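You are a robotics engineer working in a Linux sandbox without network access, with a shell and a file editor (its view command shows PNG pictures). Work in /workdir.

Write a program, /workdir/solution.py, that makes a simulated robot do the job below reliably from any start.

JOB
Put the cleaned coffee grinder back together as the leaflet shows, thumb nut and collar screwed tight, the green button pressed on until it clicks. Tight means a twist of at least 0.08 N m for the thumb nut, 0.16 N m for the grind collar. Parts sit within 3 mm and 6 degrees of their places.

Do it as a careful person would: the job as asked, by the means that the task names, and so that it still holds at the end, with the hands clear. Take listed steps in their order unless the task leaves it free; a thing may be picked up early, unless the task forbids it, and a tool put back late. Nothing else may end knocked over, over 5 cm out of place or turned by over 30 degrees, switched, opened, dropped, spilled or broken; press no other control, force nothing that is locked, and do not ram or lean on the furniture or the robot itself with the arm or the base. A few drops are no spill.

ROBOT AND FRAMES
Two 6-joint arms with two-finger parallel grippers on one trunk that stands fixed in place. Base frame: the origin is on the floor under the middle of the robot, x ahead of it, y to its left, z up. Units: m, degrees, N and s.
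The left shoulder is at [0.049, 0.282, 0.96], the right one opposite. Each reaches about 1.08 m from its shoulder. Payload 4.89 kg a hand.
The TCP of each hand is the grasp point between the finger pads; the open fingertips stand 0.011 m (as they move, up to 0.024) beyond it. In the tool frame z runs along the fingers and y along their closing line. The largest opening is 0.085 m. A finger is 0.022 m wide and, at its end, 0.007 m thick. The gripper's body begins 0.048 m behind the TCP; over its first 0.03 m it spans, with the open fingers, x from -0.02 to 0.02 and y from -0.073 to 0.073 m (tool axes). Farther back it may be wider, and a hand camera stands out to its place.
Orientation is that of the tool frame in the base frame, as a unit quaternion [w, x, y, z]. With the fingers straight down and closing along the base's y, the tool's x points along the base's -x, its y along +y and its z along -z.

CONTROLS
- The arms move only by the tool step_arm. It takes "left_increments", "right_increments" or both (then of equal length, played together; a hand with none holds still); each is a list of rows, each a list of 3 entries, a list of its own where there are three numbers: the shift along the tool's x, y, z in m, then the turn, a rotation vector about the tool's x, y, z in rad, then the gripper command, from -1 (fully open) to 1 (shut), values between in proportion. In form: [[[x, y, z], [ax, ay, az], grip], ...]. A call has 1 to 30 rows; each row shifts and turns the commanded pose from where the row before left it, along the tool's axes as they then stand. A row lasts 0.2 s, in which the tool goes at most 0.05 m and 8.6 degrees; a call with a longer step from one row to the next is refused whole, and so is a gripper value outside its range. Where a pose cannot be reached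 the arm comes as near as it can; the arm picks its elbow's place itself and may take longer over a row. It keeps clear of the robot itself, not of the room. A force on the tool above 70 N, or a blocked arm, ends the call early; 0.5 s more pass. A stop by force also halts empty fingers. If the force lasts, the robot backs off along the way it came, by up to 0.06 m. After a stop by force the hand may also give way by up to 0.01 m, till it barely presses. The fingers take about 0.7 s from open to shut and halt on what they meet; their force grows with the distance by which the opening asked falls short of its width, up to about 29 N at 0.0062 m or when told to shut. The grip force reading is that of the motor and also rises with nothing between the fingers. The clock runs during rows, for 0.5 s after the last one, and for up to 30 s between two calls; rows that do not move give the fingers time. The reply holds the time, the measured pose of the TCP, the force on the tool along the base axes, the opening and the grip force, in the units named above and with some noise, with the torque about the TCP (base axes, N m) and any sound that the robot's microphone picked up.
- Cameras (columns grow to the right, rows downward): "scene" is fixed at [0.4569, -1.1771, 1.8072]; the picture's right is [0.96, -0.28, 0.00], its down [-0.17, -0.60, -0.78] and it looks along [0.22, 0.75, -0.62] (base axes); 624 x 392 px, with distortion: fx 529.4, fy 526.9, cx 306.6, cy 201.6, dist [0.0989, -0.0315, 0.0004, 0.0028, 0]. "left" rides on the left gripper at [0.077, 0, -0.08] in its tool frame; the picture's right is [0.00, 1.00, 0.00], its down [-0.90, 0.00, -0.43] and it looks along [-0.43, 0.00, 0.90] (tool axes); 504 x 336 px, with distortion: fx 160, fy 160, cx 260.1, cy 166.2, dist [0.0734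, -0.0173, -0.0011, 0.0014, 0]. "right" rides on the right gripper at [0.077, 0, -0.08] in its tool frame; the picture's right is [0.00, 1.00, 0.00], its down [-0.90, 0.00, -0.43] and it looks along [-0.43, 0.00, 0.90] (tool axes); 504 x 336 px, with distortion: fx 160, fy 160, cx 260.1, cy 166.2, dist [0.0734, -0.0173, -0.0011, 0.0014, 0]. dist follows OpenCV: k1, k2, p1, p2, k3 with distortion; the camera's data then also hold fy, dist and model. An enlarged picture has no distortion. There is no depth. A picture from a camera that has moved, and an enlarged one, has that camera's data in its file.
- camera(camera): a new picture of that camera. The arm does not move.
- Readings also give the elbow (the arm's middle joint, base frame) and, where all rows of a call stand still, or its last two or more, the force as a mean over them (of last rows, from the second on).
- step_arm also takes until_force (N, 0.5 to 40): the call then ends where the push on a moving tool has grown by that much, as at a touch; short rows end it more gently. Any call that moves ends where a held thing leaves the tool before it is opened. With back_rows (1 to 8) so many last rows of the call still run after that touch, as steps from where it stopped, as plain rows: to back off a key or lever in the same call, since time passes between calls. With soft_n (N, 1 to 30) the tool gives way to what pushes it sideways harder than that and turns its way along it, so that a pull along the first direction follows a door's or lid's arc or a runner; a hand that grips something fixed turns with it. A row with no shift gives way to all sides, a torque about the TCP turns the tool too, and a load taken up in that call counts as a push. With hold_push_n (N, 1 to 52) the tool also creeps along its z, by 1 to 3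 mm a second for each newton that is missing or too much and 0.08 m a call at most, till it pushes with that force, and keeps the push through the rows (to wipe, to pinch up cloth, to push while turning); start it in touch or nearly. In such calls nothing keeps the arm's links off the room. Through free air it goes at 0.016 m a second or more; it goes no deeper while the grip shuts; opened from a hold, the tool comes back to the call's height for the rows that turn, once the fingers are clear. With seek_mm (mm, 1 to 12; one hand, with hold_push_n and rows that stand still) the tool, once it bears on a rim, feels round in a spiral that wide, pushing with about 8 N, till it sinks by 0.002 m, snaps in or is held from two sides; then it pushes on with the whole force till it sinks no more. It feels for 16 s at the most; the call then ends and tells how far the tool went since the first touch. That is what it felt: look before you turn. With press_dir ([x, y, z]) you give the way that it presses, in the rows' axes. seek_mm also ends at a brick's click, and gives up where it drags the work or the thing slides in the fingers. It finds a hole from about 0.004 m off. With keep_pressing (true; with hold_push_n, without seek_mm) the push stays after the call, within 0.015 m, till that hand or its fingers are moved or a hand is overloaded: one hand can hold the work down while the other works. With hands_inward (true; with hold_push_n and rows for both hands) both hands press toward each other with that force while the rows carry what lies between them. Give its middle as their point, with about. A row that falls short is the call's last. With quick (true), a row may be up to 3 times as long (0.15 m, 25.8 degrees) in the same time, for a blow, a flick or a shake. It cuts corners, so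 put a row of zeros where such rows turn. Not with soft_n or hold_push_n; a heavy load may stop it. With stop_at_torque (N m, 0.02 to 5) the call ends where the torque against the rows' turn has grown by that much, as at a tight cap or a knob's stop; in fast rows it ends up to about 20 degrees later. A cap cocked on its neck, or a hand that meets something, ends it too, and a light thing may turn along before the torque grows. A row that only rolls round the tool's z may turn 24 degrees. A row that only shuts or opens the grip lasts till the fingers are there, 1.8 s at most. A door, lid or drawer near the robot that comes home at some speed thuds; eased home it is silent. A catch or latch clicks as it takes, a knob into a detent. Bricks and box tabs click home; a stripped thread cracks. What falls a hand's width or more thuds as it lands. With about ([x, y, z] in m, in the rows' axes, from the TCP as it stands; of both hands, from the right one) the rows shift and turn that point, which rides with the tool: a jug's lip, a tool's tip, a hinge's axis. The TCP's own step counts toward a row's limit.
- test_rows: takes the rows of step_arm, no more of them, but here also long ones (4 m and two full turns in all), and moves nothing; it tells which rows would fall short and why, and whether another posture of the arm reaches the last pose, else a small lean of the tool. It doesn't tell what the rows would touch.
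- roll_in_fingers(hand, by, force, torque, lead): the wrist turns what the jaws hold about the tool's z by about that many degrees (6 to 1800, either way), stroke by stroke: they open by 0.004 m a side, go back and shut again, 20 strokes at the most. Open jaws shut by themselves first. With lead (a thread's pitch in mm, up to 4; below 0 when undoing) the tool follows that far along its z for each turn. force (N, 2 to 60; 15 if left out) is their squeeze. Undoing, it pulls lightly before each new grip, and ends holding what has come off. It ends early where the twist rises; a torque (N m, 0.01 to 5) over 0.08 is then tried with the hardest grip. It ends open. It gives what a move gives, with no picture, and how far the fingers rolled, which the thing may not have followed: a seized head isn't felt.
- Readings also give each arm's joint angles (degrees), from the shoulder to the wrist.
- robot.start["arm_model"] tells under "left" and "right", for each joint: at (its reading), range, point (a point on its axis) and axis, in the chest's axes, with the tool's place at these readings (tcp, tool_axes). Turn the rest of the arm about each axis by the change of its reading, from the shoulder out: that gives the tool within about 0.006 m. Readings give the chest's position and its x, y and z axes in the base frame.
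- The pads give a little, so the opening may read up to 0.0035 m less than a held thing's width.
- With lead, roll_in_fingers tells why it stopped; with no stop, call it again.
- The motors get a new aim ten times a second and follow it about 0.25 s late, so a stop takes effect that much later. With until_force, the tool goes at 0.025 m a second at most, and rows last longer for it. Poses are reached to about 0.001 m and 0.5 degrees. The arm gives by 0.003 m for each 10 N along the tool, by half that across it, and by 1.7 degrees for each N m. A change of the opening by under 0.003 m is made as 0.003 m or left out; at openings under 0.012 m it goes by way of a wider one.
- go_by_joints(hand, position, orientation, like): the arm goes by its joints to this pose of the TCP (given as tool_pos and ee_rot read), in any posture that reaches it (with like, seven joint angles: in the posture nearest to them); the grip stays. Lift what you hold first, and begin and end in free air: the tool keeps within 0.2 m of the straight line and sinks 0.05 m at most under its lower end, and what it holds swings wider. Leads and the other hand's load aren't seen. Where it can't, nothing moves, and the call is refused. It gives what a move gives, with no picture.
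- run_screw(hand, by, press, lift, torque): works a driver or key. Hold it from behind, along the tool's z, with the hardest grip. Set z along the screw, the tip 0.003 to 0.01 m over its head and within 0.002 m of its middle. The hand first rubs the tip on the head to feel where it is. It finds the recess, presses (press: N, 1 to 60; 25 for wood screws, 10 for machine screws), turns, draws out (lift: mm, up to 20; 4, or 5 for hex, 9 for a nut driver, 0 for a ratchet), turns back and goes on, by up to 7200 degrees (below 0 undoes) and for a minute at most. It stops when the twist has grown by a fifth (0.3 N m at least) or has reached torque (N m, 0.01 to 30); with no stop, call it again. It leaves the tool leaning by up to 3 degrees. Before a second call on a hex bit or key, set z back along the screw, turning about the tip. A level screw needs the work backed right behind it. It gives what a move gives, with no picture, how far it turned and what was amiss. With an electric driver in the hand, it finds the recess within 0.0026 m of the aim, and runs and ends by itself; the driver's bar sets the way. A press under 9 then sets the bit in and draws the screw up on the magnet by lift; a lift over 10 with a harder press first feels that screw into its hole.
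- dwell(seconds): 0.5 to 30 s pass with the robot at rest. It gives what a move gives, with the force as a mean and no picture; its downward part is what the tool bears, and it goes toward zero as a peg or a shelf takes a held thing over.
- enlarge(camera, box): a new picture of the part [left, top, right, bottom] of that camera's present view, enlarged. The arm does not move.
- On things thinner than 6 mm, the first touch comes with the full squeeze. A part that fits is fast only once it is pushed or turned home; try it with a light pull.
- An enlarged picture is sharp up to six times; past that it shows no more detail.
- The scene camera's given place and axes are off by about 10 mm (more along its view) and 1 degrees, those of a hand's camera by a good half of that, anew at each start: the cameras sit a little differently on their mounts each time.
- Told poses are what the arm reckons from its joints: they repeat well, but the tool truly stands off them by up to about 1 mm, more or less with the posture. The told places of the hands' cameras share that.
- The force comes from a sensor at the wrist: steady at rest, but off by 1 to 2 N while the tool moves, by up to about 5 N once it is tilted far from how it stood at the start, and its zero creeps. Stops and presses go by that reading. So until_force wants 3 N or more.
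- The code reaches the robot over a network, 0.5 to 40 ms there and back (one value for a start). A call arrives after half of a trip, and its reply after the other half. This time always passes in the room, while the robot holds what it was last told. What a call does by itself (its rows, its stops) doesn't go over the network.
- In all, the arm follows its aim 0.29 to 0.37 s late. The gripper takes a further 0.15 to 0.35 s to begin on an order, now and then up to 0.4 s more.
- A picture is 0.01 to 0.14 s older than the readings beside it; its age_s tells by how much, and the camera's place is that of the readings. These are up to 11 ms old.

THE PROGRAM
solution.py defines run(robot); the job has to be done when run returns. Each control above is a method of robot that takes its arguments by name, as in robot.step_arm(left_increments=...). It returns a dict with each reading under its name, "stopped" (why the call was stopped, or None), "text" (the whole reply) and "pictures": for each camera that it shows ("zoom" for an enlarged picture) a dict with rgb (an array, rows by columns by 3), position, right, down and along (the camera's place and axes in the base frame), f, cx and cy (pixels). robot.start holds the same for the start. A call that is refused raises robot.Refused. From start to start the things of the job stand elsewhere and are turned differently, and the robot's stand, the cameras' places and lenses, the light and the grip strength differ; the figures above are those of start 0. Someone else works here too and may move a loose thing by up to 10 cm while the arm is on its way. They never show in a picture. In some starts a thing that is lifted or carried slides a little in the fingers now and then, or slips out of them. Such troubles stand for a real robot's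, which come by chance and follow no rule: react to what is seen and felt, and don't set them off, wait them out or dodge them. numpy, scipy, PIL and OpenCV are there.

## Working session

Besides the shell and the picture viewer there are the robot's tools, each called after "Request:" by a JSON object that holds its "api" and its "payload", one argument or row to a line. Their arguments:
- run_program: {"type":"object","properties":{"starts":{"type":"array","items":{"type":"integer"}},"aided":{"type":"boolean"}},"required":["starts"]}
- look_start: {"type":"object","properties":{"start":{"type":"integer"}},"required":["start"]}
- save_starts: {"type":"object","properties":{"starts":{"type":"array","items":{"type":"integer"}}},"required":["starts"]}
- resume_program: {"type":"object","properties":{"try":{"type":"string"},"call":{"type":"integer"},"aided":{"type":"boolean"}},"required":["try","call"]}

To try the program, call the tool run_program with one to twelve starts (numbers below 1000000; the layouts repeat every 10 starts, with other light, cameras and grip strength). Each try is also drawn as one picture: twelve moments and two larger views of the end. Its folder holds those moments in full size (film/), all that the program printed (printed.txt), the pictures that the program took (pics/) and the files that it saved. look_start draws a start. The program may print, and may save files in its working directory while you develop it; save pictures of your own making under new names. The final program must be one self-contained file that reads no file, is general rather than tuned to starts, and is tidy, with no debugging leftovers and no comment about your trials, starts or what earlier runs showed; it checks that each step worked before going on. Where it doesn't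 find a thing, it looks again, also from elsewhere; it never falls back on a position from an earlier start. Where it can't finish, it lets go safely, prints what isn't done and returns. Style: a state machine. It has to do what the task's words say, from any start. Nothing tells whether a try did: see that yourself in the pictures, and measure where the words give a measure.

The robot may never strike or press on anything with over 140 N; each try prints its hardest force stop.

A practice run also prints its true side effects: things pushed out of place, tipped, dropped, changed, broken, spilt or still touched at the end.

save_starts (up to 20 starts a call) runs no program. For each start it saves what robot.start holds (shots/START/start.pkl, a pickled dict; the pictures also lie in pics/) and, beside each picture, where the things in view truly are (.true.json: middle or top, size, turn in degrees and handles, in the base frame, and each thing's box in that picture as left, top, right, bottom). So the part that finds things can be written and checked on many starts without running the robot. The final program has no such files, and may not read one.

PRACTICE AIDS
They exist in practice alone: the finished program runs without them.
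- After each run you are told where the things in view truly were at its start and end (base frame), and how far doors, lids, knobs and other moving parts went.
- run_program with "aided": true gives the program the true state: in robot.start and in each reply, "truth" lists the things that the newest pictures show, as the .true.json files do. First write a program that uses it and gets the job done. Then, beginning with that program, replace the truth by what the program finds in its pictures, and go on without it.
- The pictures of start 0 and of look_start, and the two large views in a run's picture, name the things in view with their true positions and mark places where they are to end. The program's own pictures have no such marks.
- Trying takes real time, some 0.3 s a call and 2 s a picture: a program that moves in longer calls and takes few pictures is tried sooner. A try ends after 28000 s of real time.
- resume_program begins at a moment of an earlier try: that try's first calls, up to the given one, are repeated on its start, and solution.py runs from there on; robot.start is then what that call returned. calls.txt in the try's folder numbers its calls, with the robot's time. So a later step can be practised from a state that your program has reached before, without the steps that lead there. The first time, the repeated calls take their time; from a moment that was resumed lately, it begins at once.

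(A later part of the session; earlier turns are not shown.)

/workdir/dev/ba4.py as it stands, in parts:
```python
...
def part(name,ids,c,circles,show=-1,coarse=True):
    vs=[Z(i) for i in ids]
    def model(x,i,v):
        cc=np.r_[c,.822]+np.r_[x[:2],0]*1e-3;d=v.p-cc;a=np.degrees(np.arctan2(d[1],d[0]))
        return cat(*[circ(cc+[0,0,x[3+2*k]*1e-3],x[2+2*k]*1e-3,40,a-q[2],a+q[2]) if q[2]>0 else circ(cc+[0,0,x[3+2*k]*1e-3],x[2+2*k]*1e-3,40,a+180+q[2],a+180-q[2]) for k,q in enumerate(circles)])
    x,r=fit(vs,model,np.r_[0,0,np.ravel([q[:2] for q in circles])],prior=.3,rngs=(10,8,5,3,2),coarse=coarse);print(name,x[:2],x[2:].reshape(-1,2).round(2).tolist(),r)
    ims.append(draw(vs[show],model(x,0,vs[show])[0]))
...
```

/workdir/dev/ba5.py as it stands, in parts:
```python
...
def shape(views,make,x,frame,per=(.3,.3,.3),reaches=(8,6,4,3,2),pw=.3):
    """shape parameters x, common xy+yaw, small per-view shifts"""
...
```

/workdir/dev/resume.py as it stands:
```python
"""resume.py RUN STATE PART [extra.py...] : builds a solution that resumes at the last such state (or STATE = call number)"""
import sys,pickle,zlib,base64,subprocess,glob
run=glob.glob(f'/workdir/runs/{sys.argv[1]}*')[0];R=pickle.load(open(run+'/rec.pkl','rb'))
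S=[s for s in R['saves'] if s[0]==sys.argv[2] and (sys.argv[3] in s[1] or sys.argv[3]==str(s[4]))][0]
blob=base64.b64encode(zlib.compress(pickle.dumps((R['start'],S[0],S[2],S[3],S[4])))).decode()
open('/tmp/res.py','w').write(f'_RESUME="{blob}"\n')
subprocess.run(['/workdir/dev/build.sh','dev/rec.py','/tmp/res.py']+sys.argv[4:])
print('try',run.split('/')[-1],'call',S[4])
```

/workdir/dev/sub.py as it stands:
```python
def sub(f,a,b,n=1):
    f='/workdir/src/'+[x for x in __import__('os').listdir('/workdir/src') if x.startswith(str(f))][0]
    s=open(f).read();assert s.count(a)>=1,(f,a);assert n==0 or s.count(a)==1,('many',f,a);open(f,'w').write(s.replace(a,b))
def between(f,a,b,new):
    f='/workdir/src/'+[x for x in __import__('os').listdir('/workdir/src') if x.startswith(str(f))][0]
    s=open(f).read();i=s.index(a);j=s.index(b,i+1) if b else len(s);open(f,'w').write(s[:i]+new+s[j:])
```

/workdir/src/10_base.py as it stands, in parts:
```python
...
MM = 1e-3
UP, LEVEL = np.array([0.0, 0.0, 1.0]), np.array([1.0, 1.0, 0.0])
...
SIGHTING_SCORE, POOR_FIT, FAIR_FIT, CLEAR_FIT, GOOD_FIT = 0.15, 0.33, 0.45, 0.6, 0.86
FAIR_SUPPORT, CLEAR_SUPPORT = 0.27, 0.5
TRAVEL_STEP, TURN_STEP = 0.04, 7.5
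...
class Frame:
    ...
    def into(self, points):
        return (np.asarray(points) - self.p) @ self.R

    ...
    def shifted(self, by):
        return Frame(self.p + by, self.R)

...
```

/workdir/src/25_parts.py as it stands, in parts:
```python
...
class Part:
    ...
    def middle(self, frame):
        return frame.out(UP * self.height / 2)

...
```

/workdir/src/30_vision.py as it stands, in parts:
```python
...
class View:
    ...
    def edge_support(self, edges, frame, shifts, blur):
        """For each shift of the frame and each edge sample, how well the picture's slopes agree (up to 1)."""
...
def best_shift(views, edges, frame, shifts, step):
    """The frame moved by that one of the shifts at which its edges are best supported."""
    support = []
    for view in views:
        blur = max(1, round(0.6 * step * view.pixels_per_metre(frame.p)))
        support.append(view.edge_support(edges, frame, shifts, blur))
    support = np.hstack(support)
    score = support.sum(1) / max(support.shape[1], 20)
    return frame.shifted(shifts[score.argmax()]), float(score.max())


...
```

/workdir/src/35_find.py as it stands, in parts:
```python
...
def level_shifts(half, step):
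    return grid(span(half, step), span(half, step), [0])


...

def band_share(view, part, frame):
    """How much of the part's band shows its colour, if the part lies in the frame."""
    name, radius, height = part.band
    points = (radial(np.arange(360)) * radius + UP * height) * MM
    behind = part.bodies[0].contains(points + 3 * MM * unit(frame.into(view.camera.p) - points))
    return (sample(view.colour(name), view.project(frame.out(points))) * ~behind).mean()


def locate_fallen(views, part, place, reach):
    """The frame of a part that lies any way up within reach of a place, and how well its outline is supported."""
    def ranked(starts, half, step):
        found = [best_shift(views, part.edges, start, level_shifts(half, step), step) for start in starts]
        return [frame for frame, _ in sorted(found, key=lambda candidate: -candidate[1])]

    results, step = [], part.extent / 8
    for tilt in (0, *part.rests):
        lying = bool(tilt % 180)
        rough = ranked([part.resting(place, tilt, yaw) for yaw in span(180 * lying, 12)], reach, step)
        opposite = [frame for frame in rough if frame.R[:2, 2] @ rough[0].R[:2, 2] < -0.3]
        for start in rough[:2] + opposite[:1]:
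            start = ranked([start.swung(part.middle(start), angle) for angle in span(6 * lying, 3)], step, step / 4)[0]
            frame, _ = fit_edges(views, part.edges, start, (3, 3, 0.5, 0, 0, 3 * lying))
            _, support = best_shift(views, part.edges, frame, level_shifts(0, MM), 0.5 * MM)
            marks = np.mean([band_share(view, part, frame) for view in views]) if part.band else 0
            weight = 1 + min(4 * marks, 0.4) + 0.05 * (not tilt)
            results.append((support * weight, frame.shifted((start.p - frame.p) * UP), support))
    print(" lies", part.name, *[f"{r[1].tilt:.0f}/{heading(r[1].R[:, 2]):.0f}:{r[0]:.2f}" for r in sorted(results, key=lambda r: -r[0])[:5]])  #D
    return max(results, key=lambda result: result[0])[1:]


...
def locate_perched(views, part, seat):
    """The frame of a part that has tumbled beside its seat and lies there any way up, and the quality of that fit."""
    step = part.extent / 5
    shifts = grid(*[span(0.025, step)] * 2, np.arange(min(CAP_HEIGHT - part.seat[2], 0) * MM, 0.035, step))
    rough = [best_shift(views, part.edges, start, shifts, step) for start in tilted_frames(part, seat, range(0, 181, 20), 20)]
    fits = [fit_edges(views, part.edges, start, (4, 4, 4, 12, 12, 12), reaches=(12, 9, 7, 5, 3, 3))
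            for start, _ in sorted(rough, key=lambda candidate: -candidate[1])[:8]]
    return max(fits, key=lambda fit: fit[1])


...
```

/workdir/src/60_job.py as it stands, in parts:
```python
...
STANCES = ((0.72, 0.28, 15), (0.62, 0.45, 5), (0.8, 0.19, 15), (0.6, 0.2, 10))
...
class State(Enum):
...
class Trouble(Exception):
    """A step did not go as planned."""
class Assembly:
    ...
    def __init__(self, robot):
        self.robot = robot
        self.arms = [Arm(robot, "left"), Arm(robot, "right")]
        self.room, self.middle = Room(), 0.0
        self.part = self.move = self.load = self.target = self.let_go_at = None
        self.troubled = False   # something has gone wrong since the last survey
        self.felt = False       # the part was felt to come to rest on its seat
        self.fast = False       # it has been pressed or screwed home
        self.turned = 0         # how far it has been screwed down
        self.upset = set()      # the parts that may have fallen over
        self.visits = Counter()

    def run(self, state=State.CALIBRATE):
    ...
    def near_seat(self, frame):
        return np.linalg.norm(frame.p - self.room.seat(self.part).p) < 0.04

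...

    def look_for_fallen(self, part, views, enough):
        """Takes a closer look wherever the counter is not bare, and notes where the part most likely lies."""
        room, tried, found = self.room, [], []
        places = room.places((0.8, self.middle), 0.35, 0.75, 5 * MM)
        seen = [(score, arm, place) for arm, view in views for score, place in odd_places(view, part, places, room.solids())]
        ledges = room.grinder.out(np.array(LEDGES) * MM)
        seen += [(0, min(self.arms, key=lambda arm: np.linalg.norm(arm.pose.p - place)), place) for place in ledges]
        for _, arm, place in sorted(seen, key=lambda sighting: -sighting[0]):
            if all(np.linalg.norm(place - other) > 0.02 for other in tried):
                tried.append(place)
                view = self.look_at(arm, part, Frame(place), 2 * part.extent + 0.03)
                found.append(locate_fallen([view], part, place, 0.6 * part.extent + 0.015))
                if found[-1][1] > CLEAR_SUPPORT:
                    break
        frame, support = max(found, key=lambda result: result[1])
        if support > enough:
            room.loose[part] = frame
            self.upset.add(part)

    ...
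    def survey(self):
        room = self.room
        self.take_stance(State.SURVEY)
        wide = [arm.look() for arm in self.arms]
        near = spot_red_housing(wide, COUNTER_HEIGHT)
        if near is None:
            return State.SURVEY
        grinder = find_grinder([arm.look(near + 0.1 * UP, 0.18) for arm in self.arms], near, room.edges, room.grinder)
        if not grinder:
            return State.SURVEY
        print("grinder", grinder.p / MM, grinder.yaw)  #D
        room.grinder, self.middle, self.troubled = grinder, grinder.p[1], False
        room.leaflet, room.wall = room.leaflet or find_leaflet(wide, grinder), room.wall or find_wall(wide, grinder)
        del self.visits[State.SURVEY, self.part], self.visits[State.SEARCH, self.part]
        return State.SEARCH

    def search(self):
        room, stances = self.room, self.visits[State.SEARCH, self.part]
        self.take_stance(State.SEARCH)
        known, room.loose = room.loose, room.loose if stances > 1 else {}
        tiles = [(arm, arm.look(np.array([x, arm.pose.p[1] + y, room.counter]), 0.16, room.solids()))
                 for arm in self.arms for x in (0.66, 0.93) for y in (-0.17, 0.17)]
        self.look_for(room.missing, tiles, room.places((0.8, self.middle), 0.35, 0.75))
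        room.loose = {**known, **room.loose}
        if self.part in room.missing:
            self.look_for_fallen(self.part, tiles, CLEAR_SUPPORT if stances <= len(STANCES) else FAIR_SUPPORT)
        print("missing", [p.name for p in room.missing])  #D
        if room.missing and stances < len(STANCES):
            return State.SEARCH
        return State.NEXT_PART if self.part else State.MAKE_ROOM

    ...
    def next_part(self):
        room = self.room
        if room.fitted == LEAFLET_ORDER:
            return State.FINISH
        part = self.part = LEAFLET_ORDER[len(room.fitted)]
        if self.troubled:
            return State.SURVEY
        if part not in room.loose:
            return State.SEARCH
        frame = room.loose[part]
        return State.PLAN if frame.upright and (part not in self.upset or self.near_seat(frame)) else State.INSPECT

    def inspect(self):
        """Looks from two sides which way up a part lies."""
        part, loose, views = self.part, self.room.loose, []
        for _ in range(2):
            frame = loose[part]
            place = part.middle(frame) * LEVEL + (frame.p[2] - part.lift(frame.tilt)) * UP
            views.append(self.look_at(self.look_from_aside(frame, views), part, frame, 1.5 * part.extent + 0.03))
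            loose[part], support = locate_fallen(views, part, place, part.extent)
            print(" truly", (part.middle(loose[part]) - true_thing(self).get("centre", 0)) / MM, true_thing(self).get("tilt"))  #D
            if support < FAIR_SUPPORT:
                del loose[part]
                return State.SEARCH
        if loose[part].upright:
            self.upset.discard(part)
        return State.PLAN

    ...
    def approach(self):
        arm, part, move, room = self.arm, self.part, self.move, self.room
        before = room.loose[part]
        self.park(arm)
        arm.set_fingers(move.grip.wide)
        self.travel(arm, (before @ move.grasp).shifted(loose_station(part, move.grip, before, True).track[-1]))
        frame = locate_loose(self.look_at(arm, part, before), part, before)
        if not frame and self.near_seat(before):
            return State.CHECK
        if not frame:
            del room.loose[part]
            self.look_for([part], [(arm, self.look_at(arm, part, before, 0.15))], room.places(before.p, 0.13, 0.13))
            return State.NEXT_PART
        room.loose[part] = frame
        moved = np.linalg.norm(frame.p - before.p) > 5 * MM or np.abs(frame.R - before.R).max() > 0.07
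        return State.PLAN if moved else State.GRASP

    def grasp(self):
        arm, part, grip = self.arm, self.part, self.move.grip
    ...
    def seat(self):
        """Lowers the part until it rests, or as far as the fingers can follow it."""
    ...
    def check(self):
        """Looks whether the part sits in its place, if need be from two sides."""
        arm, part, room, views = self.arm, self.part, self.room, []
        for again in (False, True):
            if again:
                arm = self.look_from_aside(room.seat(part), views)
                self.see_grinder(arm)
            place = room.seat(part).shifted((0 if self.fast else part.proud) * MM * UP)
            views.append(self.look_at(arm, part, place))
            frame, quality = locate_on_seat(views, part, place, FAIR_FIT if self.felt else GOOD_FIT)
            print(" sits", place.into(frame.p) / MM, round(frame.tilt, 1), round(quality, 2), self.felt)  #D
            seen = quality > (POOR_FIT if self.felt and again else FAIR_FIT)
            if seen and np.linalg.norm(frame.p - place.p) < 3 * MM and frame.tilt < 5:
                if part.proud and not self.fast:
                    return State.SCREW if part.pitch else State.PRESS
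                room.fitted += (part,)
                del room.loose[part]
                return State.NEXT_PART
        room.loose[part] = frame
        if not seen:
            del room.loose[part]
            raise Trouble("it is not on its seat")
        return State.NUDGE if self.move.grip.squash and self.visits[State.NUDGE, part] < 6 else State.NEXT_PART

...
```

```bash
cd /workdir && python3 - <<'E'
import sys;sys.path.insert(0,'dev')
from sub import *
sub(35,'lies there any way up, and the quality of that fit."""\n    step = part.extent / 5','lies there any way up, or None."""\n    step = max(part.extent / 5, 3.5 * MM)')
sub(35,'''    return max(fits, key=lambda fit: fit[1])
''','''    frame, _ = max(fits, key=lambda fit: support(views, part, fit[0]))
    print(" perched", seat.into(part.middle(frame)) / MM, frame.tilt, support(views, part, frame))  #D
    return frame if support(views, part, frame) > PERCHED_SUPPORT else None
''')
sub(35,'''            _, support = best_shift(views, part.edges, frame, level_shifts(0, MM), 0.5 * MM)
            marks''','''            score = support(views, part, frame)
            marks''')
sub(35,'results.append((support * weight, frame.shifted((start.p - frame.p) * UP), support))','results.append((score * weight, frame.shifted((start.p - frame.p) * UP), score))')
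sub(35,'def band_share(','''def support(views, part, frame):
    """How well the pictures bear out the part's outline in the frame."""
    return best_shift(views, part.edges, frame, np.zeros((1, 3)), 0.5 * MM)[1]


def band_share(''')
sub(10,'FAIR_SUPPORT, CLEAR_SUPPORT = 0.27, 0.5','FAIR_SUPPORT, PERCHED_SUPPORT, CLEAR_SUPPORT = 0.27, 0.42, 0.5')
sub(30,'''    support = []
''','''    columns = []
''')
sub(30,'''        support.append(view.edge_support(edges, frame, shifts, blur))
    support = np.hstack(support)
    score = support.sum(1) / max(support.shape[1], 20)''','''        columns.append(view.edge_support(edges, frame, shifts, blur))
    table = np.hstack(columns)
    score = table.sum(1) / max(table.shape[1], 20)''')
sub(60,'def look_for_fallen(self, part, views, enough):','def look_for_fallen(self, part, views):')
sub(60,'''        frame, support = max(found, key=lambda result: result[1])
        if support > enough:''','''        frame, score = max(found, key=lambda result: result[1])
        self.hunts[part] += 1
        if score > (CLEAR_SUPPORT if self.hunts[part] <= len(STANCES) else FAIR_SUPPORT):''')
sub(60,', tiles, CLEAR_SUPPORT if stances <= len(STANCES) else FAIR_SUPPORT)',', tiles)')
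sub(60,'loose[part], support = locate_fallen','loose[part], score = locate_fallen')
sub(60,'if support < FAIR_SUPPORT','if score < FAIR_SUPPORT')
sub(60,'''        self.visits = Counter()
''','''        self.hunts = Counter()  # how often each has been looked for as a fallen one
        self.visits = Counter()
''')
sub(60,'''            return State.SEARCH
        return State.NEXT_PART if self.part else State.MAKE_ROOM''','''            return State.SEARCH
        if self.move and self.move.part in room.missing and self.move.part is self.part:
            return State.CHECK
        return State.NEXT_PART if self.part else State.MAKE_ROOM''')
sub(60,'return np.linalg.norm(frame.p - self.room.seat(self.part).p) < 0.04','return np.linalg.norm((self.part.middle(frame) - self.room.seat(self.part).p) * LEVEL) < 0.04')
sub(60,'State.PLAN if frame.upright and (part not in self.upset or self.near_seat(frame)) else','State.PLAN if self.near_seat(frame) or (frame.upright and part not in self.upset) else')
sub(60,'''                del room.loose[part]
                return State.NEXT_PART
        room.loose[part] = frame
        if not seen:
            del room.loose[part]
            raise Trouble("it is not on its seat")
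        return State.NUDGE if self.move.grip.squash and self.visits[State.NUDGE, part] < 6 else State.NEXT_PART
''','''                self.felt = self.fast = False
                return State.NEXT_PART
        frame = frame if seen else part in self.upset and locate_perched(views, part, room.seat(part))
        if not frame:
            room.loose.pop(part, None)
            raise Trouble("it is not on its seat")
        room.loose[part] = frame
        cocked = self.move.grip.squash and frame.upright and self.visits[State.NUDGE, part] < 6
        return State.NUDGE if cocked else State.NEXT_PART
''')
sub(60,'''                if part.proud and not self.fast:
                    return State.SCREW if part.pitch else State.PRESS
                room.fitted += (part,)
''','''                room.loose[part] = place
                if part.proud and not self.fast:
                    return State.SCREW if part.pitch else State.PRESS
                room.fitted += (part,)
                del room.loose[part]
''')
E
cat src/10_base.py; python3 dev/resume.py 042_start92 recover 99
```

```text
"""Puts the coffee grinder together in the order of its leaflet.

The hand cameras are calibrated on the fingers, the counter is surveyed, and then a
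state machine takes each part through: plan, approach, grasp, carry, align, seat, check.
Lengths are in metres, angles in degrees; tables of dimensions are in millimetres.
"""
import itertools
from collections import Counter
from dataclasses import dataclass, field, replace
from enum import Enum, auto

import cv2
import numpy as np
from scipy.optimize import least_squares
from scipy.spatial import KDTree
from scipy.spatial.transform import Rotation

MM = 1e-3
UP, LEVEL = np.array([0.0, 0.0, 1.0]), np.array([1.0, 1.0, 0.0])
COUNTER_HEIGHT, COUNTER_DEPTH = 0.822, 0.423
FULL_OPENING = 0.085
SIGHTING_SCORE, POOR_FIT, FAIR_FIT, CLEAR_FIT, GOOD_FIT = 0.15, 0.33, 0.45, 0.6, 0.86
FAIR_SUPPORT, PERCHED_SUPPORT, CLEAR_SUPPORT = 0.27, 0.42, 0.5
TRAVEL_STEP, TURN_STEP = 0.04, 7.5
LEANS = (0, -10, 10, -20, 20, -30, 30, -40, 40)
SPINS = np.arange(0, 360, TURN_STEP)
ARM_GIVE, MODEL_ERROR = 0.15 * MM, 0.3 * MM


# ---------------------------------------------------------------- geometry

def unit(v):
    return v / np.maximum(np.linalg.norm(v, axis=-1, keepdims=True), 1e-12)


def wrap(angle, period=360.0):
    return (angle + period / 2) % period - period / 2


def heading(v):
    return np.degrees(np.arctan2(v[..., 1], v[..., 0]))


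def turn(axis, angle):
    """Rotation matrix, or a stack of them, about a coordinate axis."""
    vector = np.radians(np.asarray(angle, float))[..., None] * np.eye(3)["xyz".index(axis)]
    return Rotation.from_rotvec(vector).as_matrix()


def tool_axes(yaw, lean):
    """Fingers down, tipped by `lean` about their level closing line to point towards `yaw`."""
    return turn("z", yaw) @ turn("y", -np.asarray(lean, float)) @ np.diag([-1.0, 1.0, -1.0])


@dataclass
class Frame:
    p: np.ndarray = field(default_factory=lambda: np.zeros(3))
    R: np.ndarray = field(default_factory=lambda: np.eye(3))

    def __matmul__(self, other):
        return Frame(self.out(other.p), self.R @ other.R)

    def out(self, points):
        return np.asarray(points) @ self.R.T + self.p

    def into(self, points):
        return (np.asarray(points) - self.p) @ self.R

    def inverse(self):
        return Frame(-self.p @ self.R, self.R.T)

    def shifted(self, by):
        return Frame(self.p + by, self.R)

    def swung(self, centre, angle):
        """Turned about the vertical through a point."""
        return Frame(centre, turn("z", angle)) @ Frame(-centre) @ self

    def nudged(self, change):
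        """Shifted by change[:3] (mm) and turned by change[3:] (degrees), in the outer axes."""
        spin = Rotation.from_rotvec(np.radians(change[3:])).as_matrix()
        return Frame(self.p + change[:3] * MM, spin @ self.R)

    @property
    def yaw(self):
        return float(heading(self.R[:, 0]))

    @property
    def tilt(self):
        return float(np.degrees(np.arccos(np.clip(self.R[2, 2], -1, 1))))

    @property
    def upright(self):
        return self.tilt < 25

    @property
    def lying(self):
        return 25 <= self.tilt < 170


CAMERA_MOUNT = Frame(np.array([0.077, 0.0, -0.08]), turn("y", -25.47) @ turn("z", 90))


def grid(*axes):
    return np.stack(np.meshgrid(*axes, indexing="ij"), -1).reshape(-1, len(axes))


def span(half, step):
    count = int(round(half / step))
    return np.arange(-count, count + 1) * step


def fingertip_reach(opening):
    """How far the fingertips stand beyond the TCP: the fingers swing on a link."""
    link = 0.05715
    return 0.024 - link + np.sqrt(link ** 2 - (opening / 2 - 0.0058) ** 2)


class Kinematics:
    """Closed-form reach test for one arm in its elbow-up posture."""

    def __init__(self, model, chest):
        point, axis = np.array(model["point"]), np.array(model["axis"])
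        self.base = point[0] + chest
        self.sideways = (point - point[0]) @ axis[1]
        in_plane = point - np.outer(self.sideways, axis[1])
        self.upper, self.fore = np.linalg.norm(in_plane[[3, 4]] - in_plane[[1, 3]], axis=1)
        self.wrist, self.hand = np.abs(axis[5:] @ (model["tcp"] - point[5]))

    def solve(self, p, R):
        """For stacks of tool poses: spare reach, pan, roll and the wrist's and elbow's places."""
        z = R[:, :, 2]
        centre = p - self.hand * z
        flat = np.linalg.norm((centre - self.base)[:, :2], axis=1)
        pan = heading(centre - self.base) - np.degrees(np.arcsin(np.clip(self.sideways[6] / flat, -1, 1)))
        ahead, left = turn("z", pan)[:, :, 0], turn("z", pan)[:, :, 1]
        link = unit(np.cross(z, left))
        knuckle = centre - self.wrist * link
        out, rise = ((knuckle - self.base) * ahead).sum(1), knuckle[:, 2] - self.base[2]
        stretch = np.hypot(out, rise)
        bend = (self.upper ** 2 + stretch ** 2 - self.fore ** 2) / (2 * self.upper * stretch)
        slope = np.arctan2(rise, out) + np.arccos(np.clip(bend, -1, 1))
        elbow = self.base + self.upper * (np.cos(slope)[:, None] * ahead + np.sin(slope)[:, None] * UP)
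        forearm_end = knuckle + (self.sideways[4] - self.sideways[5]) * left
        roll = np.degrees(np.arctan2(-(R[:, :, 1] * link).sum(1), -(R[:, :, 0] * link).sum(1)))
        spare = np.minimum(self.upper + self.fore - stretch, stretch - 0.25)
        return spare, pan, roll, (centre, knuckle, forearm_end, elbow)
2206 solution.py
try 042_start92 call 99
```

```bash
cd /workdir && ls && wc -l src/*
```

```text
__pycache__
dev
keep
pics
runs
shots
solution.py
src
start0
   147 src/10_base.py
   129 src/20_solids.py
   231 src/25_parts.py
   182 src/30_vision.py
   215 src/35_find.py
   472 src/40_plan.py
   113 src/50_arm.py
   619 src/60_job.py
  2108 total
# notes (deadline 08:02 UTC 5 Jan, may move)
Leaflet order: button(pin on base) , cup (slide between rails under spout), paddle, cone, nut(screw), ring burr (tabs in slots), gasket, collar(screw), hopper, guard, lid
UR5e arms, bases (0.06,+-0.42,0.96); reach is tight -> leaning grasps (about closing axis) + planner. Counter z=0.822. Body front = (sin yaw,-cos yaw); layouts 0,5,8,9 face away.
dev/mont.py OUT COLS files... (env W,G) makes montages. keep/003 = close-ups of all parts (start 1).
```

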